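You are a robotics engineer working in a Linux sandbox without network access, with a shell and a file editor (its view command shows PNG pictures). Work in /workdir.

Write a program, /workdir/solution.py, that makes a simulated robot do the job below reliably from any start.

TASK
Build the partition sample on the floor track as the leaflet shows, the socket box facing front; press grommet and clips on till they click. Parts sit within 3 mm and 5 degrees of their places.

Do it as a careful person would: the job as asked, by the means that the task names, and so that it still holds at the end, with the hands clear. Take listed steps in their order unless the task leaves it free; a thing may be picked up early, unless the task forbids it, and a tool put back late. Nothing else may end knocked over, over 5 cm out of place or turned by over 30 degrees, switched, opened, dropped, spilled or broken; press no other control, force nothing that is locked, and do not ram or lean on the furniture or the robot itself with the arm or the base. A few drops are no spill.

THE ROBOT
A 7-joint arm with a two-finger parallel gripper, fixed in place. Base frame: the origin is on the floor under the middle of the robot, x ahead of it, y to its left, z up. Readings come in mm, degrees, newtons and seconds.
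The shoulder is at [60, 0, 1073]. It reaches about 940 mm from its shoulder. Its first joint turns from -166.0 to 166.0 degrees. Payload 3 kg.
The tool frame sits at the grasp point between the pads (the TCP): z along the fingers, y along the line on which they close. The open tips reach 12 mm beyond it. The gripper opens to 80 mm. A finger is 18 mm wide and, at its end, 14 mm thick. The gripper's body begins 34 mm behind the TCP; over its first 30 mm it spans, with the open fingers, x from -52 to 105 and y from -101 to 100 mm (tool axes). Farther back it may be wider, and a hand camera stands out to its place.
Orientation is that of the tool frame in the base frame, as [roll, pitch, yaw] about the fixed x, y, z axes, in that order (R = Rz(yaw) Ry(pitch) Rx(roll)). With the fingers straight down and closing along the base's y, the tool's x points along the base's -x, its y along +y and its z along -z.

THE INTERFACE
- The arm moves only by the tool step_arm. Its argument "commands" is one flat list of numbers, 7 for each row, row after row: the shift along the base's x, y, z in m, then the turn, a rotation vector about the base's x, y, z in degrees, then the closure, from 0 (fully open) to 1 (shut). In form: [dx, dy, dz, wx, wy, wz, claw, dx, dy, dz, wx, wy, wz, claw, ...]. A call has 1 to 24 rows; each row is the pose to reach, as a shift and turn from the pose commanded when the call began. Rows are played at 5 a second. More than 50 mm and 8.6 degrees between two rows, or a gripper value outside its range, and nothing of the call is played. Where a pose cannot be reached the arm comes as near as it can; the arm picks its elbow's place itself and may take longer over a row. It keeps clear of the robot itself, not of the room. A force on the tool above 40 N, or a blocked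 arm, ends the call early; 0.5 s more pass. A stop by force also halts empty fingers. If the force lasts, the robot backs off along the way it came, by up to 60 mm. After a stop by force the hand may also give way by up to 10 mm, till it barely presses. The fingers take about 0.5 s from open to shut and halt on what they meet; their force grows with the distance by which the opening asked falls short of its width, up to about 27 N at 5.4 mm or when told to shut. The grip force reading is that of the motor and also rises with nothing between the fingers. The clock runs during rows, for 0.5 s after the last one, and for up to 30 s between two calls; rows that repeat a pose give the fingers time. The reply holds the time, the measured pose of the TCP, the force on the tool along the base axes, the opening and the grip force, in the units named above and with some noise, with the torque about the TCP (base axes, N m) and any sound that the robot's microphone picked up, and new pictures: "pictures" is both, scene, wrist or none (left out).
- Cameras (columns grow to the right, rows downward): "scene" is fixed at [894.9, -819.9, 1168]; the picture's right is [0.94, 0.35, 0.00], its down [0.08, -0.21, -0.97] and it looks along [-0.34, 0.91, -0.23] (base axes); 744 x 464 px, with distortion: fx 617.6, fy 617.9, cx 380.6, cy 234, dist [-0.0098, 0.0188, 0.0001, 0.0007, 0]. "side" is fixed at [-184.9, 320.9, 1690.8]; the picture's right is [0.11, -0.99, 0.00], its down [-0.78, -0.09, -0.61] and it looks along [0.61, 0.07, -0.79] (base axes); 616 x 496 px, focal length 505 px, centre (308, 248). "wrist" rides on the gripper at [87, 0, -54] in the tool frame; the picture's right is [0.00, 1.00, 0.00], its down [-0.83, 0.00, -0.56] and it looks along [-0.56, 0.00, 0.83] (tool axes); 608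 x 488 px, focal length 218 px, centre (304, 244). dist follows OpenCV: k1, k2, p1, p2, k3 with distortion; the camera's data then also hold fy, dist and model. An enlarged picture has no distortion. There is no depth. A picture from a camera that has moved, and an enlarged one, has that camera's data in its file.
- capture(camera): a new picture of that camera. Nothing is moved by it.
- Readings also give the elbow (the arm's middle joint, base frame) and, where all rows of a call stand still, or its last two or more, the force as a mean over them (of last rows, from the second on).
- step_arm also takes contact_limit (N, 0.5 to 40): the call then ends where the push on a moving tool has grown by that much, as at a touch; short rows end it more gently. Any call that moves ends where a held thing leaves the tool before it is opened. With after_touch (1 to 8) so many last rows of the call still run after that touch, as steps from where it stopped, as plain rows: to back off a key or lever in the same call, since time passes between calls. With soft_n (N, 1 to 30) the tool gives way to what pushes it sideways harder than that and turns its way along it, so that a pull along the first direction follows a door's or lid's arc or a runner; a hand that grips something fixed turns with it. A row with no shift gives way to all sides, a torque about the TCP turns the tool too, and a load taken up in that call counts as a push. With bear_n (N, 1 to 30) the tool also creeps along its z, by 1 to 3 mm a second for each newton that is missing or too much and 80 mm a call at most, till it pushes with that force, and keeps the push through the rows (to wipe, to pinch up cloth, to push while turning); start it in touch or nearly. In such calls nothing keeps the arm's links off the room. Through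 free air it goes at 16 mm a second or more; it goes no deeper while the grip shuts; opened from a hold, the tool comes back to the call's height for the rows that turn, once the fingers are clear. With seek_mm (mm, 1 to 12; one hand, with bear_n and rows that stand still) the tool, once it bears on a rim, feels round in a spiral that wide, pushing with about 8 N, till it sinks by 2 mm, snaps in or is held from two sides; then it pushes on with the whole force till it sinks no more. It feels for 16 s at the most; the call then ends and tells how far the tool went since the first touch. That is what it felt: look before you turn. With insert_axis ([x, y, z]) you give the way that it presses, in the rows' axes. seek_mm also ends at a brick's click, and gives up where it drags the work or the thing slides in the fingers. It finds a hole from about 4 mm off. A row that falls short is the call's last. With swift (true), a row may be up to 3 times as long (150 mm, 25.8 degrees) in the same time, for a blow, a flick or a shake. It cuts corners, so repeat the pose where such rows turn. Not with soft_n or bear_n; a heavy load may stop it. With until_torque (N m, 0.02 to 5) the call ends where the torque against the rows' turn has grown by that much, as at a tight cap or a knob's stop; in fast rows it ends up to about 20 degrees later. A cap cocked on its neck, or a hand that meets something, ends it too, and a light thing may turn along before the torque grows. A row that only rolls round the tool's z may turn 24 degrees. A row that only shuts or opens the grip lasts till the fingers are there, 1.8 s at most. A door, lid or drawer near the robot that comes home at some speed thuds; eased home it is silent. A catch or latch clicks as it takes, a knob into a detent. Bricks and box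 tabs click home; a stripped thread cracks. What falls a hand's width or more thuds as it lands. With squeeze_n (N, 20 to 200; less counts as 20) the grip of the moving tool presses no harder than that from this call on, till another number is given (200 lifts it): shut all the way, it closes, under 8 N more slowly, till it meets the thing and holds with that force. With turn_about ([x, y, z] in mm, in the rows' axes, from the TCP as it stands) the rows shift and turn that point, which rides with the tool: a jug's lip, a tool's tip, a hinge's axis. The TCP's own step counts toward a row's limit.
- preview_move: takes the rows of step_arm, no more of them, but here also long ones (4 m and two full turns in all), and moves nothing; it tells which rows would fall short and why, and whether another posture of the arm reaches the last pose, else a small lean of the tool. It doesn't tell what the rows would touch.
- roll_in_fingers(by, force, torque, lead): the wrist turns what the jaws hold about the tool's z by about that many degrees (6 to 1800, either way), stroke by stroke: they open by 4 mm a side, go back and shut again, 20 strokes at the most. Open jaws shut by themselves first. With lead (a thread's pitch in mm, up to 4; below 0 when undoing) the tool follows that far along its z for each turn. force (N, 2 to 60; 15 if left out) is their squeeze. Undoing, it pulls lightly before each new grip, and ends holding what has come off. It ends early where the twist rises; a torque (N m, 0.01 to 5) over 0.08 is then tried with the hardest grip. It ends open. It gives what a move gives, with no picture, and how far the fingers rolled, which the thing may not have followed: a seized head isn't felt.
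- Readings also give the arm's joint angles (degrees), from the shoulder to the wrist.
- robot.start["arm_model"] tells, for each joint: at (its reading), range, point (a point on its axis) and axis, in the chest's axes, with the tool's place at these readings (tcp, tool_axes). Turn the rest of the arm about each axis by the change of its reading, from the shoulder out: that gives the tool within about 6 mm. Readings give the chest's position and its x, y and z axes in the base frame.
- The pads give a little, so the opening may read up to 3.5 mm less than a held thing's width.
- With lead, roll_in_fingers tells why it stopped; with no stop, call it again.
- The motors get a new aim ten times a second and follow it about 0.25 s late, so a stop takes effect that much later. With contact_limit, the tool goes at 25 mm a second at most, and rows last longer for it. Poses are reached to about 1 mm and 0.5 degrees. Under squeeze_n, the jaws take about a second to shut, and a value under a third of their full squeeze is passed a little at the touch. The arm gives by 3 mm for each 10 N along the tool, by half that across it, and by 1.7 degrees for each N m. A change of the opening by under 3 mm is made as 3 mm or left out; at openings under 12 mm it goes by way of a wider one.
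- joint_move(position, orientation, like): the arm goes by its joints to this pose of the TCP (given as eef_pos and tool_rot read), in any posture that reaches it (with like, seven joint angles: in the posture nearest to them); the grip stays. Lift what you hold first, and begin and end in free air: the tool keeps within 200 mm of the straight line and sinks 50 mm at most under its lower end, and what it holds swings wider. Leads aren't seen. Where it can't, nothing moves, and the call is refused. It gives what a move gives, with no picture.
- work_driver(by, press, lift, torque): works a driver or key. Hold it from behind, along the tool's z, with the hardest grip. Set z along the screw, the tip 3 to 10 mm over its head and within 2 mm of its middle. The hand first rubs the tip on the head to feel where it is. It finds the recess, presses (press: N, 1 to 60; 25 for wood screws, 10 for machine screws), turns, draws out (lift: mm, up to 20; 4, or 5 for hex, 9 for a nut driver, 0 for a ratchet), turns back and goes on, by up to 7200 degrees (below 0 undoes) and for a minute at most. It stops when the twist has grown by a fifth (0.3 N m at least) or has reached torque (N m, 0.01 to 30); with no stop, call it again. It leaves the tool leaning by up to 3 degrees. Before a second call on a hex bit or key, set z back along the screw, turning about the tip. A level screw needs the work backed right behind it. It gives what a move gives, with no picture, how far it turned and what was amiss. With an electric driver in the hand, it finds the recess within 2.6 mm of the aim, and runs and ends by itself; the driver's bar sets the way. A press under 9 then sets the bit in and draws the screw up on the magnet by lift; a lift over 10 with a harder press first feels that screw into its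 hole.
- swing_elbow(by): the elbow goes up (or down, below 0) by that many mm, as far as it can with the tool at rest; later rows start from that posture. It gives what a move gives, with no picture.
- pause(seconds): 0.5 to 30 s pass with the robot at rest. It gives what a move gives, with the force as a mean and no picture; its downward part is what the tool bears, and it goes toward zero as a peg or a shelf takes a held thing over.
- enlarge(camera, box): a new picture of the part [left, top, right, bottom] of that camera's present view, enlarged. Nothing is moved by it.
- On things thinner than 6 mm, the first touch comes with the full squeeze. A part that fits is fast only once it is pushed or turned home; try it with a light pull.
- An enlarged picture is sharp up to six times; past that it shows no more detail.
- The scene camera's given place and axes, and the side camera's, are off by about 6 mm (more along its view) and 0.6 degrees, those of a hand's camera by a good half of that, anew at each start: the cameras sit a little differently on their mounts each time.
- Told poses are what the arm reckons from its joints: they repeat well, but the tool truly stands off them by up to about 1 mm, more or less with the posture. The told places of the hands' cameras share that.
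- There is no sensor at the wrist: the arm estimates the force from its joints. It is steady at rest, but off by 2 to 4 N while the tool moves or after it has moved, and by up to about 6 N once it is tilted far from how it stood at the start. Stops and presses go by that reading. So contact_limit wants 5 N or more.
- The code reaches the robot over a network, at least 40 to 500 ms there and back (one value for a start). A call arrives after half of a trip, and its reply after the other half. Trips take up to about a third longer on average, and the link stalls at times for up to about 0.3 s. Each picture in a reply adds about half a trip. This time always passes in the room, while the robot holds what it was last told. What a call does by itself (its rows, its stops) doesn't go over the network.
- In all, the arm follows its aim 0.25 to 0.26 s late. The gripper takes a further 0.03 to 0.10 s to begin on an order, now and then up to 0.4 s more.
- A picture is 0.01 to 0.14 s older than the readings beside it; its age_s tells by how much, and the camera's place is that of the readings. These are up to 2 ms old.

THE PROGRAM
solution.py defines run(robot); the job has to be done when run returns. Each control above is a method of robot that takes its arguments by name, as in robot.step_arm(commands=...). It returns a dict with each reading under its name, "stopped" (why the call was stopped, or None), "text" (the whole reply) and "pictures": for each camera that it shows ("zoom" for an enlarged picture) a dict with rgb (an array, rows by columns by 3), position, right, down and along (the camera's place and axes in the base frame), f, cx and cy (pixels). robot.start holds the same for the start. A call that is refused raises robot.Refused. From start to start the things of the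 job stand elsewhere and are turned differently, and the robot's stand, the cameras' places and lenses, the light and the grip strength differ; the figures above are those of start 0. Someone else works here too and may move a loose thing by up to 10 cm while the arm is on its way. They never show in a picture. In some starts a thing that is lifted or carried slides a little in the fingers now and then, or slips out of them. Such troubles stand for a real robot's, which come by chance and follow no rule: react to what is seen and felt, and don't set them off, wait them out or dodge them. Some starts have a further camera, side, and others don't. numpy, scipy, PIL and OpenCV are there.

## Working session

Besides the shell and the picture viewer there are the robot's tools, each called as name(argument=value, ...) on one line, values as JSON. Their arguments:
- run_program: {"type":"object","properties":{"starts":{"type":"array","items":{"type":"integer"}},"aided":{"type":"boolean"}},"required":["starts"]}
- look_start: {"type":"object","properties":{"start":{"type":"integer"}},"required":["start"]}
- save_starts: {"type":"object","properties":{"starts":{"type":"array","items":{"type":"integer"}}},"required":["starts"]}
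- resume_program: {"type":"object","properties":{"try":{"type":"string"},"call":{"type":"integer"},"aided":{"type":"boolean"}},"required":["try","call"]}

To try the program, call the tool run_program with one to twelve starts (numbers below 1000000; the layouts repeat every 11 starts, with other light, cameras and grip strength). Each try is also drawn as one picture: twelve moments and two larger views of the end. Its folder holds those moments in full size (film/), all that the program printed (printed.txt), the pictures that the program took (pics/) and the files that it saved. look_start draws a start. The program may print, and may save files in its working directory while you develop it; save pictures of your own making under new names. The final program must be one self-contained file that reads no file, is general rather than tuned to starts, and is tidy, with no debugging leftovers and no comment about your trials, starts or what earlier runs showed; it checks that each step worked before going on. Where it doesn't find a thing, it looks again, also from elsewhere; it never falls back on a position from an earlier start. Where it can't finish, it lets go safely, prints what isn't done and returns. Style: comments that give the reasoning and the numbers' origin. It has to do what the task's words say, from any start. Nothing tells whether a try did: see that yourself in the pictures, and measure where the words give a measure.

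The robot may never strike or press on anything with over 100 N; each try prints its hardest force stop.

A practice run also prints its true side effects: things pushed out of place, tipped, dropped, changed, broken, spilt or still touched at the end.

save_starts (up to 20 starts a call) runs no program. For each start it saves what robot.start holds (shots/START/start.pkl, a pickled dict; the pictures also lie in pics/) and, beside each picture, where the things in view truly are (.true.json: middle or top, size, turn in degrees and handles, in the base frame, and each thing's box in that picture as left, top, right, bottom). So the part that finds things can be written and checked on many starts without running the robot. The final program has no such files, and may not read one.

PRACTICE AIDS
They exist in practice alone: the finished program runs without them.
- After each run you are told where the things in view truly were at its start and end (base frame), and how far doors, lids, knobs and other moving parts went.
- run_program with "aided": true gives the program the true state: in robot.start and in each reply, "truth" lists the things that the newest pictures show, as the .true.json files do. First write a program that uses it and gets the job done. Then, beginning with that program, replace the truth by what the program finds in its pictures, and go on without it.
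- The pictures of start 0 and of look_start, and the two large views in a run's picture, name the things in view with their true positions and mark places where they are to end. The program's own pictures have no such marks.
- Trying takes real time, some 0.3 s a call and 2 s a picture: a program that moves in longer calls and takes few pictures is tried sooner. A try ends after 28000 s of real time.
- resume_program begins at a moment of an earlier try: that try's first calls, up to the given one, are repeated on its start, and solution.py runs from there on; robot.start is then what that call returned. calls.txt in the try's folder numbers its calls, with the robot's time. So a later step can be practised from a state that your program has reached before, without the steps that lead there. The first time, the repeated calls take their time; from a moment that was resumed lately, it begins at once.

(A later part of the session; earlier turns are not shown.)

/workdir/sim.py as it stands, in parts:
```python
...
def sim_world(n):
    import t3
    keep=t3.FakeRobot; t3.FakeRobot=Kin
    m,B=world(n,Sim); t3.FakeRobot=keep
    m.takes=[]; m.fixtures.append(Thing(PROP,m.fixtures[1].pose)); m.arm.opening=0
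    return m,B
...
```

View /workdir/v/a.png

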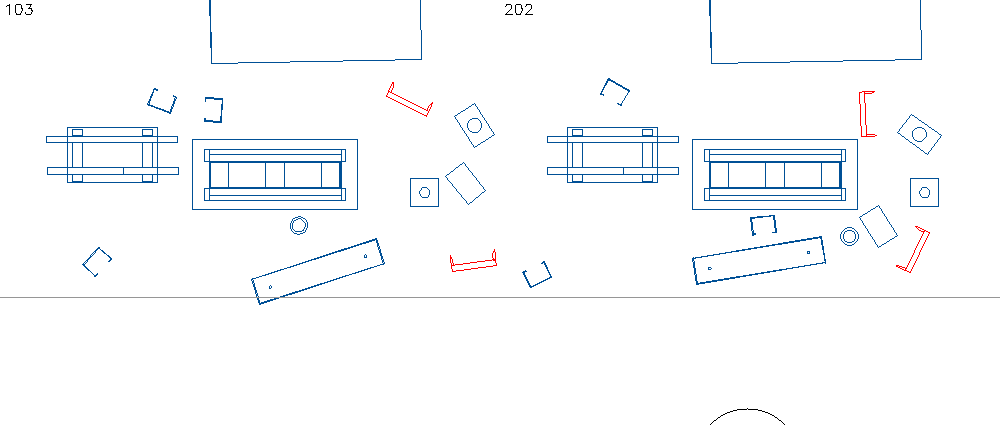

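```bash
cd /workdir && cat src/h_grasp.py
```

```text
# ---------------------------------------------------------------------------
# Choosing a grasp that suits both where a part is and where it is to go.
# ---------------------------------------------------------------------------

SPARE = 16.0             # the fingers come down this much wider than the part
LET_GO = 7.0             # and open by this much to let go of it
STAND_OFF = 14.0         # the last look at a part is taken with the fingertips this far from it
# The hand's underside for a part between the fingers: from x, to x, and its z, with 3 mm to spare.
UNDERSIDE = (-24, 24, -31), (-56, -22, -39), (71, 116, -45), (-49, 49, -105)

Grasps = collections.namedtuple('Grasps', 'pose width depth touch size cost')
Plan = collections.namedtuple('Plan', 'cost grasp width depth goal number')
Detour = collections.namedtuple('Detour', 'cost plan lies')
AWKWARD = 18.0           # a little over the cost of a quarter turn, with the hand at 45 degrees at both ends


def pinch_grasps(shape, pinch, axes):
    """Slides the pads over a pinch's faces, from every direction."""
    cell = max(0.75, np.sqrt(np.ptp(pinch.xs) * np.ptp(pinch.zs)) / 45)
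    xs, zs = (np.linspace(*span, 2 * int(np.ptp(span) / cell) + 1)[1::2] for span in (pinch.xs, pinch.zs))
    face = block(xs, [0], zs)
    cell_area = np.ptp(pinch.xs) * np.ptp(pinch.zs) / len(face)
    for lean, flip in itertools.product(range(0, 360, 10 if pinch.round else 5), (0, 180)):
        tool = pointing_down(flip, lean)
        seen, body = apply(inv(tool), face), apply(inv(axes @ tool), shape.skeleton)
        beside = body[(np.abs(body[:, 1]) > pinch.width / 2 + 1) & (np.abs(body[:, 1]) < pinch.width / 2 + 34)]
        low, high = seen[:, 0].min(), seen[:, 0].max()
        # A round part touches along a line, so a pad's corner can hold it.
        for x in np.linspace(low - 2, high + 2, 9) if pinch.round else np.linspace(low, high, 27)[1:-1]:
            strip = seen[np.abs(seen[:, 0] - x) < 9]
            deepest = min([beside[np.abs(beside[:, 0] - x) < 11.2, 2].min(initial=np.inf) - 14]
                          + [body[(body[:, 0] > x + a) & (body[:, 0] < x + b), 2].min(initial=np.inf) - z
                             for a, b, z in UNDERSIDE])
            for depth in (5,) * pinch.round + (7, 9.5, 12, 16, 22):
                z = strip[:, 2].min() - cell / 2 + depth - 12
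                under = strip[np.abs(strip[:, 2] - z - 3) < 9]
                if z > deepest or len(under) * cell_area < (30 if pinch.round else 45):
                    continue
                touch = under.mean(0)
                size = np.linalg.norm(under - touch, axis=1).mean()
                # Prefer much of the pad in touch, about its middle, and a reserve for sliding.
                cost = (pinch.cost + 120 / (len(under) * cell_area) + 8 / depth
                        + ((touch[0] - x) / 4) ** 2 + ((touch[2] - z - 3) / 7) ** 2)
                yield axes @ tool @ shift(x, 0, z), pinch.width, depth, apply(axes @ tool, touch), size, cost


@functools.lru_cache(maxsize=None)
def grasps_of(kind):
    """All the ways to pinch a kind of part, in its own frame."""
    found = [grasp for pinch in kind.pinches for spin in (range(0, 180, 15) if pinch.round and kind is BOX else [0])
             for grasp in pinch_grasps(kind.shape, pinch, turn('z', spin) @ pinch.axes)]
    return Grasps(*map(np.array, zip(*found)))


def fouls(kind, grasp, width):
    """True if the open fingers would meet the part itself, say the bridge beside a clip's leg."""
    return any(clearance([Thing(fingers(round(width + wider)), grasp)], [Thing(kind.shape, np.eye(4))], 2) < 1.5
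               for wider in (LET_GO, SPARE))


# A few points on the hand's underside, and on a fingertip whose pad lies at y = 0.
PROBES = np.vstack([PALM.skeleton, CAMERA.skeleton])
PROBES = PROBES[np.unique((PROBES / 22).round(), axis=0, return_index=True)[1]]
PROBES = PROBES[PROBES[:, 2] > -130]
TIP = block(both(9), (0, 14), [12])


class Relief:
    """The heights of things on a 3 mm grid: a rough test of very many poses of the hand at once."""

    def __init__(self, things, bench):
        corners = [apply(thing.pose, thing.shape.corners) for thing in things]
        self.low = np.vstack(corners).min(0)[:2] - 9
        self.heights = np.zeros(self.cells(np.vstack(corners)).max(0) + 4)
        for thing, points in zip(things, corners):
            (left, near), (right, far) = self.cells(points).min(0), self.cells(points).max(0) + 1
            grid = block(self.low[0] + 3 * np.arange(left, right), self.low[1] + 3 * np.arange(near, far), [bench])
            back, sky = inv(thing.pose), 1e6
            share = thing.shape.cut(apply(back, (*thing.middle[:2], bench + sky)), apply(back, grid), 0.5)
            patch = self.heights[left:right, near:far]
            np.maximum(patch, (bench + sky * (1 - np.minimum(share, 2))).reshape(patch.shape), out=patch)

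    def cells(self, points):
        return np.round((points[..., :2] - self.low) / 3).astype(int)

    def clear(self, tools, openings):
        tips = [(TIP + openings[:, None, None] * (0, 0.5, 0)) * (1, side, 1) for side in both(1)]
        points = np.concatenate(tips + [np.broadcast_to(PROBES, (len(tools),) + PROBES.shape)], axis=1)
        points = points @ tools[:, :3, :3].transpose(0, 2, 1) + tools[:, None, :3, 3]
        cells = np.clip(self.cells(points), 0, np.array(self.heights.shape) - 1)
        return (points[..., 2] > self.heights[cells[..., 0], cells[..., 1]]).all(1)


class Planner(Surveyor):

    def __init__(self, robot):
        super().__init__(robot)
        self.shunned = []        # tool poses at which something went wrong, and what it costs to try there again

    def awkwardness(self, kind, grasps, pose):
        """For each grasp, how bad it is with the part at this pose; inf if the hand would meet the bench."""
        up = pose[2] @ grasps.pose                  # the tool's axes' heights, and its own
        tilt = np.degrees(np.arccos(np.clip(-up[:, 2], -1, 1)))
        body = (up[:, :3] @ np.vstack([PALM.corners, CAMERA.corners]).T).min(1)
        tips = 12 * up[:, 2] - 9 * np.abs(up[:, 0]) - (grasps.width / 2 + SPARE / 2 + 14) * np.abs(up[:, 1])
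        spare = up[:, 3] - self.bench + np.minimum(body - 1.5, tips)
        lever = np.linalg.norm(np.cross(grasps.touch - kind.shape.middle, pose[2, :3]), axis=1)
        cost = (tilt / 25) ** 2 + 0.2 * kind.heft * lever / grasps.size + np.maximum(0, 4 - spare) / 4
        return np.where((tilt < 62) & (spare > 1.5), cost, np.inf)

    def rated(self, kind, grasps, poses, wider, relief):
        """The awkwardness of every grasp at each of these poses; inf where it is plainly out of reach or blocked."""
        known, costs = {}, np.full((len(poses), len(grasps.pose)), np.inf)
        for row, pose in zip(costs, poses):
            key = pose[2].round(2).tobytes()
            if key not in known:
                known[key] = self.awkwardness(kind, grasps, pose)
            some = np.flatnonzero(known[key] < np.inf)
            some = some[self.chain.may_reach(pose @ grasps.pose[some])]
            some = some[relief.clear(pose @ grasps.pose[some], np.minimum(80, grasps.width[some] + wider))]
            row[some] = known[key][some]
        return costs

    def best_tool(self, tools, costs, width, depth, rise, things, margin=1.0):
        """Of these tool poses, the one that the hand can best come to, leave, and rise from
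        by rise mm, with margin mm to spare: its cost and its number."""
        tried = np.flatnonzero(costs < np.inf)
        best = np.inf, None
        if not len(tried):
            return best
        backs = tools[tried] @ shift(z=-depth - STAND_OFF)
        joints, reached = self.chain.solve(np.vstack([tools[tried], shift(z=rise) @ tools[tried], backs]))
        joints = joints.reshape(3, -1, 7)
        costs = np.where(reached.reshape(3, -1).all(0), costs[tried] + 0.27 * self.chain.strain(joints).sum(0), np.inf)
        for failed, penalty in self.shunned:
            offs = np.array([np.hypot(*apart(failed, tool)) for tool in tools[tried]])
            costs[offs < 35] += penalty * np.exp(-(offs[offs < 35] / 20) ** 2)
        for n in np.argsort(costs):
            if costs[n] + 0.3 >= best[0]:
                break
            tool, back = tools[tried[n]], backs[n]
            ways = [tool, between(tool, back, 0.5)] + [shift(z=z) @ back for z in (0, 30, 60, 90)]
            least = min(10.0, self.arm_room(joints[:, n], things) - 10)
            for pose in ways + [shift(z=z) @ tool for z in range(20, int(rise), 20)]:
                least = clearance(hand_at(pose, width), things + [STAND], least) if least >= margin else least
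            if least >= margin:
                best = min(best, (costs[n] + 3 / (least - margin + 1), tried[n]), key=lambda option: option[0])
        return best

    def plan(self, part, things, goals, entry=10.0):
        """The best grasp for bringing part, among things, to one of the goals from entry mm above it."""
        kind, grasps, relief = part.kind, grasps_of(part.kind), Relief(things, self.bench)
        starts, goals = part.pose @ np.array(kind.twins), np.array(goals)
        taking = self.rated(kind, grasps, starts, SPARE, relief)
        some = taking.min(0) < np.inf
        grasps, taking = Grasps(*(field[some] for field in grasps)), taking[:, some]
        putting = 1.5 * self.rated(kind, grasps, goals, LET_GO, relief)
        bound = grasps.cost + taking.min(0) + putting.min(0) + 0.6
        # Grasps from one direction and near each other mostly fare alike, so each family sends three at a time.
        sent, queue, best = collections.Counter(), [], None
        for i in np.argsort(bound)[:np.isfinite(bound).sum()]:
            family = (grasps.pose[i, :3] * (20, 20, 20, 1 / 25)).round().astype(int).tobytes()
            queue.append((sent[family] // 3, bound[i], i))
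            sent[family] += 1
        queue = (i for _, _, i in sorted(queue) if not fouls(kind, grasps.pose[i], grasps.width[i]))
        for tries, i in enumerate(queue):
            if tries >= 250 or best and (tries >= 40 or bound[i] >= best.cost):
                break
            pose, width, depth = grasps.pose[i], grasps.width[i], grasps.depth[i]
            take, s = self.best_tool(starts @ pose, taking[:, i], min(80, width + SPARE), depth, 35, things)
            if s is not None:
                put, g = self.best_tool(goals @ pose, putting[:, i], width + LET_GO, depth, entry + 30, things)
                if grasps.cost[i] + take + put < (best.cost if best else np.inf):
                    twin = kind.twins[s]
                    best = Plan(grasps.cost[i] + take + put, twin @ pose, width, depth, goals[g] @ inv(twin), g)
        return best

    def spots(self, kind, rest, things):
        """Places on the bench where a part so turned has room, the roomiest and handiest first: poses
        on the bench's top. The bench runs along the floor track and lies under all that has stood on it."""
        floor, (low, high) = self.floor(), self.trodden

        def fits(pose):
            inner = apply(pose, kind.shape.core.corners)[:, :2]
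            on_bench = (inner > low).all() and (inner < high).all()
            return on_bench and clearance([Thing(kind.shape, floor @ pose)], things, 12) >= 12

        def stands_off(spot, others, way):
            return all(np.linalg.norm(spot - other) > way for other in others)

        grid = block(np.arange(low[0] + 40, high[0] - 40, 20), np.arange(low[1] + 40, high[1] - 40, 20), [0])
        points = apply(floor, grid + (0, 0, 10))
        room = np.min([t.shape.gap(apply(inv(t.pose), points)) for t in things], axis=0)
        # The hand can lean every way at about 540 mm from the shoulder, in the middle of the arm's range.
        reach = np.linalg.norm((points - self.chain.shoulder)[:, :2], axis=1)
        merit = np.minimum(room, 190) - 0.3 * np.abs(reach - 540)
        turns = [turn('z', yaw) for yaw in range(0, 360, 30)]
        tried, found, places = [], [], []
        for i in np.argsort(-merit):
            if len(found) < 3 and room[i] > 30 and stands_off(grid[i], found, 90) and stands_off(grid[i], tried, 30):
                fitting = [floor @ place for place in shift(*grid[i]) @ turns if fits(place @ kind.resting(rest))]
                (found if fitting else tried).append(grid[i])
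                places += fitting
        return places

    def stages(self, kind, goals):
        """The ways in which a part can lie on the bench: how many carries each is from the goals, the
        turn, and the turns from which it can be let go. A clip rocks onto its legs from a lean of
        25 degrees (its middle of mass is 24 mm over feet 22 mm long), so 12 are safe."""
        leans = [np.eye(4)] + [turn(axis, a) for axis in 'xy' for a in both(12) if kind in (CLIP, GROMMET)]
        left = [(rest, [lean @ rest for lean in leans]) for rest in kind.lies] + kind.perches
        grasps, found = grasps_of(kind), []

        def suit(turned):
            return self.awkwardness(kind, grasps, self.floor() @ kind.resting(turned)) < np.inf

        useful = np.any([(goal @ grasps.pose)[:, 2, 2] < -np.cos(np.radians(35)) for goal in goals], axis=0)
        for carries in (1, 2, 3):
            next_to = [stage for stage in left if (useful & suit(stage[0])).any()]
            left = [stage for stage in left if not any(stage is other for other in next_to)]
            for rest, releases in next_to:
                found.append((carries, rest, releases))
                for release in releases:
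                    useful = useful | suit(release)
        return found

    def moves(self, part, things, goals, most=3, avoid=()):
        """Ways to set a part down on a free spot, first those that leave it the fewest carries (most at the most)
        from the goals: that number, the plan, and the part as it will lie."""
        kind = part.kind
        for carries, rest, releases in self.stages(kind, goals):
            places = self.spots(kind, rest, things + list(avoid)) if carries <= most else []
            for _ in range(4):
                stops = [place @ kind.resting(release) for place in places for release in releases]
                plan = stops and self.plan(part, things, stops)
                if not plan:
                    break
                place = places[plan.number // len(releases)]
                yield carries, plan, Part(kind, place @ kind.resting(rest) @ inv(stops[plan.number]) @ plan.goal)
                places = [other for other in places if apart(place, other)[1] > 35]

    def detour(self, part, things, goals, entry, most):
        """The first carry of a way that sets part down, so many times at most, and takes it anew."""
        best = None
        for carries, plan, there in self.moves(part, things, goals, most):
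            if carries == 1:
                after = self.plan(there, things, goals, entry)
            else:
                after = self.detour(there, things, goals, entry, carries - 1)
            if after and (not best or max(plan.cost, after.cost) < best.cost):
                best = Detour(max(plan.cost, after.cost), plan, there.pose)
                if after.cost < AWKWARD:
                    break
        return best
```

```bash
cd /workdir && (OMP_NUM_THREADS=1 timeout 500 python3 lay.py 2>&1 | tail -30); cat > t55.py <<'E'
from lay import *
for n in range(11):
    m,B=sim_world(n); print(n,[(p.kind.name,round(np.hypot(*(p.middle-m.chain.shoulder)[:2]))) for p in m.parts if p.kind.name in ('clip','grommet')])
E
python3 t55.py
```

```text
0 [15, 25, 27, 29, 29, 30, 39, 42, 60] [658, 712] 778
1 [17, 17, 20, 24, 38, 50, 50, 60, 60] [555, 617] 862
2 [19, 19, 19, 29, 34, 35, 47, 60, 60] [736, 789] 904
3 [1, 3, 22, 23, 24, 24, 27, 30, 60] [727, 781] 852
4 [6, 12, 20, 23, 28, 31, 31, 31, 56] [811, 866] 858
5 [2, 32, 40, 47, 47, 52, 57, 60, 60] [675, 732] 793
6 [0, 1, 8, 22, 22, 23, 29, 41, 46] [727, 781] 797
7 [6, 21, 29, 34, 34, 39, 54, 60, 60] [603, 650] 768
8 [6, 17, 17, 18, 30, 30, 42, 48, 60] [789, 838] 831
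9 [1, 5, 22, 23, 32, 38, 40, 49, 60] [718, 769] 845
10 [3, 22, 22, 23, 24, 28, 35, 37, 40] [789, 838] 749
0 [('grommet', 453), ('clip', 358), ('clip', 645)]
1 [('grommet', 658), ('clip', 776), ('clip', 487)]
2 [('grommet', 702), ('clip', 492), ('clip', 653)]
3 [('grommet', 479), ('clip', 619), ('clip', 500)]
4 [('grommet', 549), ('clip', 548), ('clip', 472)]
5 [('grommet', 588), ('clip', 419), ('clip', 670)]
6 [('grommet', 456), ('clip', 420), ('clip', 727)]
7 [('grommet', 523), ('clip', 334), ('clip', 579)]
8 [('grommet', 750), ('clip', 630), ('clip', 564)]
9 [('grommet', 675), ('clip', 508), ('clip', 470)]
10 [('grommet', 739), ('clip', 440), ('clip', 570)]
```

```bash
cd /workdir && cat src/j_job.py src/c_parts.py
```

```text
# ---------------------------------------------------------------------------
# The job.
# ---------------------------------------------------------------------------

PATIENCE = 10            # troubles at one step of the leaflet before giving up


class Builder(Handler):

    def done(self, place):
        return place.name in self.built and (not place.clicks or place.name in self.clicked)

    def carry(self, part, plan, lies):
        trace('detour', part.kind.name, 'cost %.1f' % plan.cost, plan.width, plan.depth, plan.grasp[:3, 3])  # DEV
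        self.take(part, plan)
        self.set_down(plan.goal, lies)

    def move_aside(self, part):
        """Sets a part on a free spot, lying as handily as it can; False if it can't be taken."""
        goals = self.goals(next(place for place in PLACE.values() if place.kind is part.kind))
        racked = part.kind in BOARDS and self.on_shelf(part)
        for _, plan, there in () if racked else self.moves(part, self.things([part]), goals, avoid=[part]):
            self.carry(part, plan, there.pose)
            return True
        return False

    def bring_nearer(self, board, cost):
        """A board that can only be reached at one end would swing in the fingers. It is
        moved to the rack's other slot if that is clearly easier; False if it isn't."""
        slots = self.free_slots(board.kind)
        plan = self.plan(board, self.things([board]), slots, RACK.shape.high[2] - SHELF) if slots else None
        if plan and plan.cost < cost - 4:
            self.carry(board, plan, plan.goal)
            return True
        return False

    def fetch(self, place):
        """Takes a part for this place. One that lies the wrong way is first set down so
        that it can be taken well; if that won't do, it is brought into the open or a neighbour makes room."""
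        goals = self.goals(place)
        for part in self.loose():
            if self.in_sample(part) and part.kind is not place.kind:
                self.move_aside(part)
        for most in (3, 2, 1, 0):
            parts = [part for part in self.loose() if part.kind is place.kind]
            parts = [part for part in parts if self.in_sample(part)] or parts
            plans = [(self.plan(part, self.things([part]), goals, place.entry), part) for part in parts]
            plans = [pair for pair in plans if pair[0]]
            if plans:
                plan, part = min(plans, key=lambda pair: pair[0].cost)
                if most and part.kind in BOARDS and self.bring_nearer(part, plan.cost):
                    continue
                trace('plan', place.name, 'cost %.1f' % plan.cost, plan.width, plan.depth, plan.grasp[:3, 3])  # DEV
                return self.take(part, plan)
            detours = ((part, self.detour(part, self.things([part]), goals, place.entry, carries))
                       for carries in range(1, most + 1) for part in parts)
            part, detour = next((pair for pair in detours if pair[1]), (None, None))
            if not detour:
                break
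            self.carry(part, detour.plan, detour.lies)
        gaps = [(clearance([part], parts, 130), part) for part in self.loose()]
        any(self.move_aside(part) for gap, part in sorted(gaps, key=lambda pair: pair[0]) if gap < 130)
        raise Trouble('there was no way to take the %s' % place.kind.name)

    def adopt(self, part):
        """A part that slipped may have fallen into its place. A round one's twins are 30 degrees apart."""
        for place, twin in itertools.product(PLACES, part.kind.twins):
            way, angle = apart(part.pose @ twin, self.home @ place.pose)
            near = way < 3 + place.loose * place.clicks and angle < (16 if part.kind in ROUND else 5)
            if near and place.kind is part.kind and place.name not in self.built:
                part.pose, self.built[place.name] = part.pose @ twin, part
                self.clicked.discard(place.name)

    def mend(self, place):
        """A part that sits too high is pressed down lightly; one that is still off is put in anew,
        twice at the most and if it can be taken at all."""
        name = place.name
        if not self.sits(name) and self.offset(name)[0][2] > 1.5:
            self.press(name, 1.5, 8)
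        for _ in range(2):
            part = self.built[name]
            plan = not self.sits(name) and self.plan(part, self.things([part]), self.goals(place), place.entry)
            if plan:
                self.take(part, plan)
                self.put(place)

    def work(self, place):
        """One step of the leaflet."""
        trace('=====', place.name); snapshot(self, 'steps.pkl')  # DEV
        name = place.name
        if name not in self.built:
            self.clicked.discard(name)
            if not self.held:
                self.fetch(place)
            self.put(place)
        if not place.clicks:
            self.mend(place)
        # The robot stops a push at 40 N. Only a brisker one carries on to the 45 N that a fit may take.
        for step in (2, 7):
            if not self.done(place):
                self.press(name, step, 45)
        trace('offset', name, *self.offset(name))  # DEV
        if not self.done(place):
            self.forget(self.built[name])        # so that it is put on anew
            raise Trouble('it did not click')

    def recover(self, place):
        """Gets the hand clear and empty, and finds what has gone missing. A part that
        can't be put down stays in the hand for another try at its place."""
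        if self.held and not self.holding():
            self.lose(self.held)
        self.rise(self.tallest + 20)
        if self.held:
            self.check_hold(self.still_photo(self.held))
            try:
                self.park()
            except Trouble:
                if self.holding() and self.arm.stopped:          # it has swung too far for the camera to follow
                    self.abandon()
                elif not (self.holding() and self.held.kind is place.kind):
                    raise
        while self.lost:
            self.adopt(self.seek(*self.lost[0]))
            self.lost.pop(0)

    def build(self):
        views = self.survey()
        with contextlib.suppress(Trouble):
            self.feel_height(views)
        troubles, upset = collections.Counter(), bool(self.lost)
        while not all(map(self.done, PLACES)):
            place = next(place for place in PLACES if not self.done(place))
            try:
                if upset:
                    self.recover(place)
                upset = False
                self.work(place)
            except Trouble as trouble:
                slipped = self.held and not self.holding()
                print('%s: %s' % (place.name, 'the %s slipped out' % self.held.kind.name if slipped else trouble))
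                trace('TROUBLE', trouble, self.arm.stopped); snapshot(self)  # DEV
                troubles[place.name] += trouble.weight
                if troubles[place.name] >= PATIENCE:
                    return
                if self.aim is not None and not self.lost:
                    self.shunned.append((self.aim, 8))
                upset, self.aim = True, None

    def withdraw(self):
        """Leaves the hand empty and clear of everything."""
        if self.holding():
            with contextlib.suppress(Trouble):
                self.park()
        if self.holding():
            self.abandon()
        self.rise(280)


def run(robot):
    builder = Builder(robot)
    try:
        builder.build()
    except (Trouble, robot.Refused) as trouble:
        print('stopped: %s' % trouble)
    with contextlib.suppress(robot.Refused):
        builder.withdraw()
    for place in PLACES:
        if not builder.done(place):
            print('not done: %s' % place.name)
        elif not builder.sits(place.name):
            print('may be off its place: %s' % place.name)
    trace('cpu', time.process_time())  # DEV


# ---------------------------------------------------------------------------
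# The kit. Sizes were measured on enlarged pictures of the parts. Each shape has
# its origin in the middle of its foot and stands as it does in the finished
# sample: x along the track to the right, y to the back, z up.
# ---------------------------------------------------------------------------

PLATE = 18.0             # thickness of the floor track's plate; the sample's origin is on top of it
SHELF = 8.0              # the rack and the holder carry their parts this high over the bench


def make_base():
    solids = [block(both(165), both(70), (-PLATE, 0)), block(both(131), both(25), (0, 2))]
    lines = frame(both(165), both(70), 0)
    for s in both(1):
        solids += [
            block(both(131), (s * 24.8, s * 26.4), (0, 28)),                       # the track's flange
            np.vstack([block(both(132), (s * 40.2, s * 50.2), (0, 16)),            # the board's rail
                       block(both(132), (s * 42.8, s * 47.8), [20])]),
            np.vstack([block((s * 18.1, s * 92.9), both(24.8), (2, 17)),           # the block of a bay
                       block((s * 20, s * 91), both(24.8), [20])]),
            block((s * 129.1, s * 132), both(24.8), (2, 21))]                      # the track's end
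        solids += [block((s * 132, s * 141), (t * 26.5, t * 50.2), (0, 22)) for t in both(1)]
        lines += [((-130, s * y, 20), (130, s * y, 20)) for y in (42.8, 47.8)]
        lines += [((s * x, -23, z), (s * x, 23, z)) for x, z in ((18.1, 17), (20, 20), (91, 20), (92.9, 17))]
    screws = [(x, y, 0.8, 3.9) for x in both(154) for y in both(59)]
    return Shape(solids, lines, screws, spacing=4)


def make_leaflet():
    """An A3 sheet that leans back."""
    sheet = np.array([(-210, -96.5, 0), (210, -96.5, 0), (210, 48, 265), (-210, 48, 265)])
    return Shape([np.vstack([sheet, sheet + (0, 2, 0)])], path(sheet, True), spacing=6)


def make_rack():
    """A plate with three posts at each end, which leave two slots for the boards."""
    bodies = [(both(90), both(55), (0, SHELF))]
    bodies += [((s * 60, s * 80), ys, (SHELF, 30)) for s in both(1) for ys in ((-52, -39.5), both(25), (39.5, 52))]
    return Shape([block(*body) for body in bodies], [edge for xs, ys, zs in bodies for edge in frame(xs, ys, zs[1])])


def make_stud():
    """A channel that opens toward +x."""
    x, y, lip, t, top = 17.5, 24, 17, 1.5, 130
    solids = [block((-x, t - x), both(y), (0, top))]
    for s in both(1):
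        solids += [block(both(x), (s * y, s * (y - t)), (0, top)), block((x - t, x), (s * y, s * lip), (0, top))]
    outer = [(x, lip), (x, y), (-x, y), (-x, -y), (x, -y), (x, -lip)]
    inner = [(x - t, lip), (x - t, y - t), (t - x, y - t), (t - x, t - y), (x - t, t - y), (x - t, -lip)]
    lines = posts(outer + [inner[0], inner[-1]], (0, top))
    for outline, z in itertools.product((outer, inner), (0, top)):
        lines += path((a, b, z) for a, b in outline)
    return Shape(solids, lines, spacing=2.5, trim=1)


def make_box():
    """Open toward -y, with the conduit's collar on top."""
    body = both(37), both(23.5), (0, 72)
    return Shape([block(*body), drum(14.1, (72, 85))], cage(*body), [(0, 0, 85, 14.1)], [(0, 0, 14.1, 72, 85)])


def make_wool():
    """Its edges are rounded, so they show a little inside its size."""
    body = both(36), both(22.5), (0, 105.5)
    return Shape([block(*body)], cage(*body), trim=6)


def make_head():
    """A channel that opens downward, with capped ends, the grommet's hole and two pins for the clips."""
    x, y, top = 131, 26.5, 27
    solids = [block(both(x), both(y), (top - 2, top))] + [drum(2.5, (top, 34), at) for at in both(100)]
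    for s in both(1):
        solids += [block(both(x), (s * y, s * (y - 1.6)), (0, top)), block((s * x, s * (x - 1.6)), both(y), (12, top))]
    lines = frame(both(x), both(y), top) + posts(itertools.product(both(x), both(y)), (0, top))
    lines += [((-x, s, 0), (x, s, 0)) for s in both(y)]
    return Shape(solids, lines, [(55.5, 0, z, 13.1) for z in (top, top - 2)] + [(at, 0, top, 2.5) for at in both(100)])


def make_grommet():
    rings = [(0, 0, z, r) for z, r in ((16, 17.5), (16, 13), (7, 17.5), (0, 13))]
    return Shape([drum(17.5, (7, 16)), drum(13, (0, 7))], (), rings, [(0, 0, 17.5, 7, 16), (0, 0, 13, 0, 7)], spacing=2)


def make_conduit():
    rings = [(0, 0, z, r) for z in (0, 90) for r in (10, 7.9)]
    return Shape([drum(10, (0, 90))], (), rings, [(0, 0, 10, 0, 90)])


def make_board(window):
    xs, ys, zs = both(131), both(6.25), (0, 134)
    solids, lines = [block(xs, ys, zs)], cage(xs, ys, zs)
    if window:
        solids = [block((-131, 21), ys, zs), block((21, 90), ys, (0, 29)),
                  block((21, 90), ys, (91, 134)), block((90, 131), ys, zs)]
        lines += [edge for y in ys for edge in path([(21, y, 29), (90, y, 29), (90, y, 91), (21, y, 91)], True)]
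    return Shape(solids, lines, spacing=4)


def make_clip():
    """A bridge across the partition; its legs taper at their ends."""
    x, y, inner, back, top = 11, 44.6, 40.4, 20, 31
    solids = [block(both(x), both(y), (back, top))]
    outline = [(-y, 0), (-y, top), (y, top), (y, 0), (y - 1, 0), (inner, 8), (inner, back),
               (-inner, back), (-inner, 8), (1 - y, 0)]
    lines = [((-x, a, b), (x, a, b)) for a, b in outline[:4]]
    for s in both(1):
        solids.append(np.vstack([block(both(x), (s * y, s * inner), (8, back)),
                                 block(both(x), (s * y, s * (y - 1)), [0])]))
        lines += [edge for edge in path(((s * x, a, b) for a, b in outline), True)
                  if np.linalg.norm(np.subtract(*edge)) > 3]
    return Shape(solids, lines, [(0, 0, top, 3.1)], spacing=2, trim=1)


# Two parallel faces that the pads can take: they close along the y of axes; xs and zs bound the
# faces. A round one may be turned about the part's z. cost says how much worse it is than the best.
Pinch = collections.namedtuple('Pinch', 'axes width xs zs cost round', defaults=(0.0, False))
ALONG_X, ALONG_Y, ALONG_Z = turn('z', 90), np.eye(4), turn('x', 90)


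class Kind:
    """A sort of part. twins: the turns about its middle that leave it the same. rests: the turns
    with which it lies still on the bench. heft: how much a grip off its middle matters. stub: how much
    of its height is a stub on top (or below, under 0), which its outline hardly shows.
    perches: turns with which it can be stood up to take it anew, and those from which to let it go.
    colour: the logarithms of red and blue over green, and of green, less those of the bench."""

    def __init__(self, name, shape, colour, pinches=(), twins=(), rests=(), heft=1.0, stub=0.0, perches=()):
        self.name, self.shape, self.colour, self.pinches = name, shape, colour, pinches
        self.heft, self.stub, self.perches = heft, stub, list(perches)
        middle = shift(*shape.middle)
        self.twins = [np.eye(4)] + [middle @ twin @ inv(middle) for twin in twins]
        self.rests = [np.eye(4)] + list(rests)
        # The same, but telling twins apart: they differ for a hand that holds the part.
        turns = [rest @ twin for rest in self.rests for twin in self.twins]
        self.lies = list({tuple(turned[2, :3].round(2) + 0.0): turned for turned in turns[::-1]}.values())

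    def lookalikes(self):
        """The square turns about its middle that leave its outline much the same, one of each set of twins."""
        size = self.shape.high - self.shape.low - (0, 0, abs(self.stub))
        middle, found = shift(*self.shape.middle) @ shift(z=-self.stub / 2), []
        for vector in sorted(Rotation.create_group('O').as_rotvec(), key=np.linalg.norm):
            way = middle @ twist(np.r_[0, 0, 0, vector]) @ inv(middle)
            if np.abs(np.abs(way[:3, :3] @ size) - size).max() < 15 and all(
                    apart(way @ twin, other)[1] > 5 for twin in self.twins for other in found):
                found.append(way)
        return found

    def resting(self, turned):
        """The pose of a part so turned that touches z = 0 from above, its middle over the origin."""
        pose = turned @ shift(*-self.shape.middle)
        return shift(z=-apply(pose, self.shape.corners)[:, 2].min()) @ pose


HALF_X, HALF_Y, HALF_Z = (turn(axis, 180) for axis in 'xyz')
SPINS = [turn('z', angle) for angle in range(30, 360, 30)]
BASE = Kind('floor track', make_base(), None, twins=[HALF_Z])
LEAFLET = Kind('leaflet', make_leaflet(), (-0.07, 0.12, 0.45))
PROP = Shape([np.vstack([LEAFLET.shape.corners, block(both(210), [96.5], [0])])])           # the room behind it
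HOLDER = Kind("conduit's holder", Shape([block(both(28), both(28), (0, 26))], cage(both(28), both(28), (0, 26))), None)
RACK = Kind('rack', make_rack(), None, twins=[HALF_Z])
SLOTS = [shift(0, y, SHELF) for y in both(32)]           # where boards stand in it
STUD = Kind('stud', make_stud(), (-0.05, 0.06, 0.0),
            [Pinch(ALONG_Y, 48, both(17.5), (0, 130))]
            + [Pinch(ALONG_X, 35, lip, (0, 130), 1.0) for lip in ((17, 24), (-24, -17))],
            [HALF_X], [turn('y', 90), turn('y', -90), turn('x', 90)])
WOOL = Kind('wool', make_wool(), (0.01, -0.23, 0.1),
            [Pinch(ALONG_Y, 46, both(34), (2, 105)), Pinch(ALONG_X, 73, both(21), (2, 105), 2.0)],
            [HALF_X, HALF_Y, HALF_Z], [turn('x', 90), turn('y', 90)], 0.5)
BOX = Kind('box', make_box(), (-0.52, 0.62, -0.3),
           [Pinch(ALONG_Y, 47, both(37), (68.5, 72)), Pinch(ALONG_X, 74, both(23.5), (0, 72), 2.5),
            Pinch(ALONG_Y, 28.2, both(4), (72, 85), 2.5, True)],
           [], [turn('x', 90), turn('x', -90), turn('y', 90), turn('y', -90)], stub=13)
# On end, the head track tips over its web at 3 degrees. It is let go leaning that way, so as not to rock into it.
HEAD = Kind('head track', make_head(), (-0.09, 0.14, 0.4),
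            [Pinch(ALONG_Y, 53, both(131), (0, 27))]
            + [Pinch(shift(z=13.5) @ ALONG_Z, 27, both(90), flange, 2.0) for flange in ((23, 26.5), (-26.5, -23))],
            [], [turn('x', 90), turn('x', -90), HALF_X], 2.0, 7,
            [(turn('y', 90 * s), [turn('y', 91.2 * s)]) for s in both(1)])
GROMMET = Kind('grommet', make_grommet(), (-0.09, 0.14, -0.55),
               [Pinch(ALONG_Y, 35, both(5), (7, 16), 0.0, True)], SPINS, [HALF_X, turn('x', 90)], stub=-7)
CONDUIT = Kind('conduit', make_conduit(), (-0.05, 0.09, 0.25), [Pinch(ALONG_Y, 20, both(5), (0, 90), 0.0, True)],
               SPINS + [HALF_X] + [HALF_X @ spin for spin in SPINS], [turn('x', 90)], 0.5)
# A board on its face is too wide for the jaws, but the green one can be taken beside its window.
GREEN = Kind('green board', make_board(True), (-0.33, 0.05, -0.15),
             [Pinch(ALONG_Y, 12.5, both(131), (92, 134)), Pinch(shift(110.5) @ ALONG_X, 41, both(6.25), (29, 91), 5.0)],
             [], [turn('x', 90), turn('x', -90)], 2.0)
PINK = Kind('pink board', make_board(False), (0.17, 0.16, -0.15),
            [Pinch(ALONG_Y, 12.5, both(131), (92, 134))], heft=2.0)
BOARDS, ROUND = (GREEN, PINK), (GROMMET, CONDUIT)
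CLIP = Kind('clip', make_clip(), (0.38, -0.54, 0.1),
            [Pinch(ALONG_X, 22, both(44.6), (20, 31)), Pinch(shift(z=25.5) @ ALONG_Z, 11, both(11), both(40))]
            + [Pinch(shift(y=y), 4.2, both(11), (3, 20), 1.0) for y in both(42.5)],
            [HALF_Z], [turn('y', 90), HALF_Y], 0.2)

# The leaflet's steps, in its order. entry: how far above its place a part first meets the sample.
# guides: the parts that it has to fit between or onto, and along: in which of x and y they bind it.
# loose: how far above its place the fingers let go of it, as there is no room for them lower down.
Place = collections.namedtuple('Place', 'name kind pose entry guides along loose clicks',
                               defaults=((), (1, 1), 0.0, False))
STUDS = 'left stud', 'middle stud', 'right stud'
PLACES = [
    Place('left stud', STUD, shift(-111, 0, 2), 26),
    Place('middle stud', STUD, shift(0, 0, 2), 26),
    Place('right stud', STUD, shift(111, 0, 2) @ HALF_Z, 26),
    Place('wool', WOOL, shift(-55.5, 0, 20), 112, STUDS[:2], (1, 0)),
    Place('socket box', BOX, shift(55.5, 0, 20), 112, STUDS[1:], (1, 0)),
    Place('head track', HEAD, shift(0, 0, 107), 25, STUDS[::2]),
    Place('grommet', GROMMET, shift(55.5, 0, 127), 7, ['head track'], loose=2, clicks=True),
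    Place('conduit', CONDUIT, shift(55.5, 0, 92), 51, ['grommet']),
    Place('green board', GREEN, shift(0, -33.3, 0), 24, loose=14),
    Place('pink board', PINK, shift(0, 33.3, 0), 24, loose=14),
    Place('left clip', CLIP, shift(-100, 0, 114), 20, ['head track'], loose=5, clicks=True),
    Place('right clip', CLIP, shift(100, 0, 114), 20, ['head track'], loose=5, clicks=True)]
PLACE = {place.name: place for place in PLACES}


class Part(Thing):
    def __init__(self, kind, pose):
        super().__init__(kind.shape, pose)
        self.kind = kind
```

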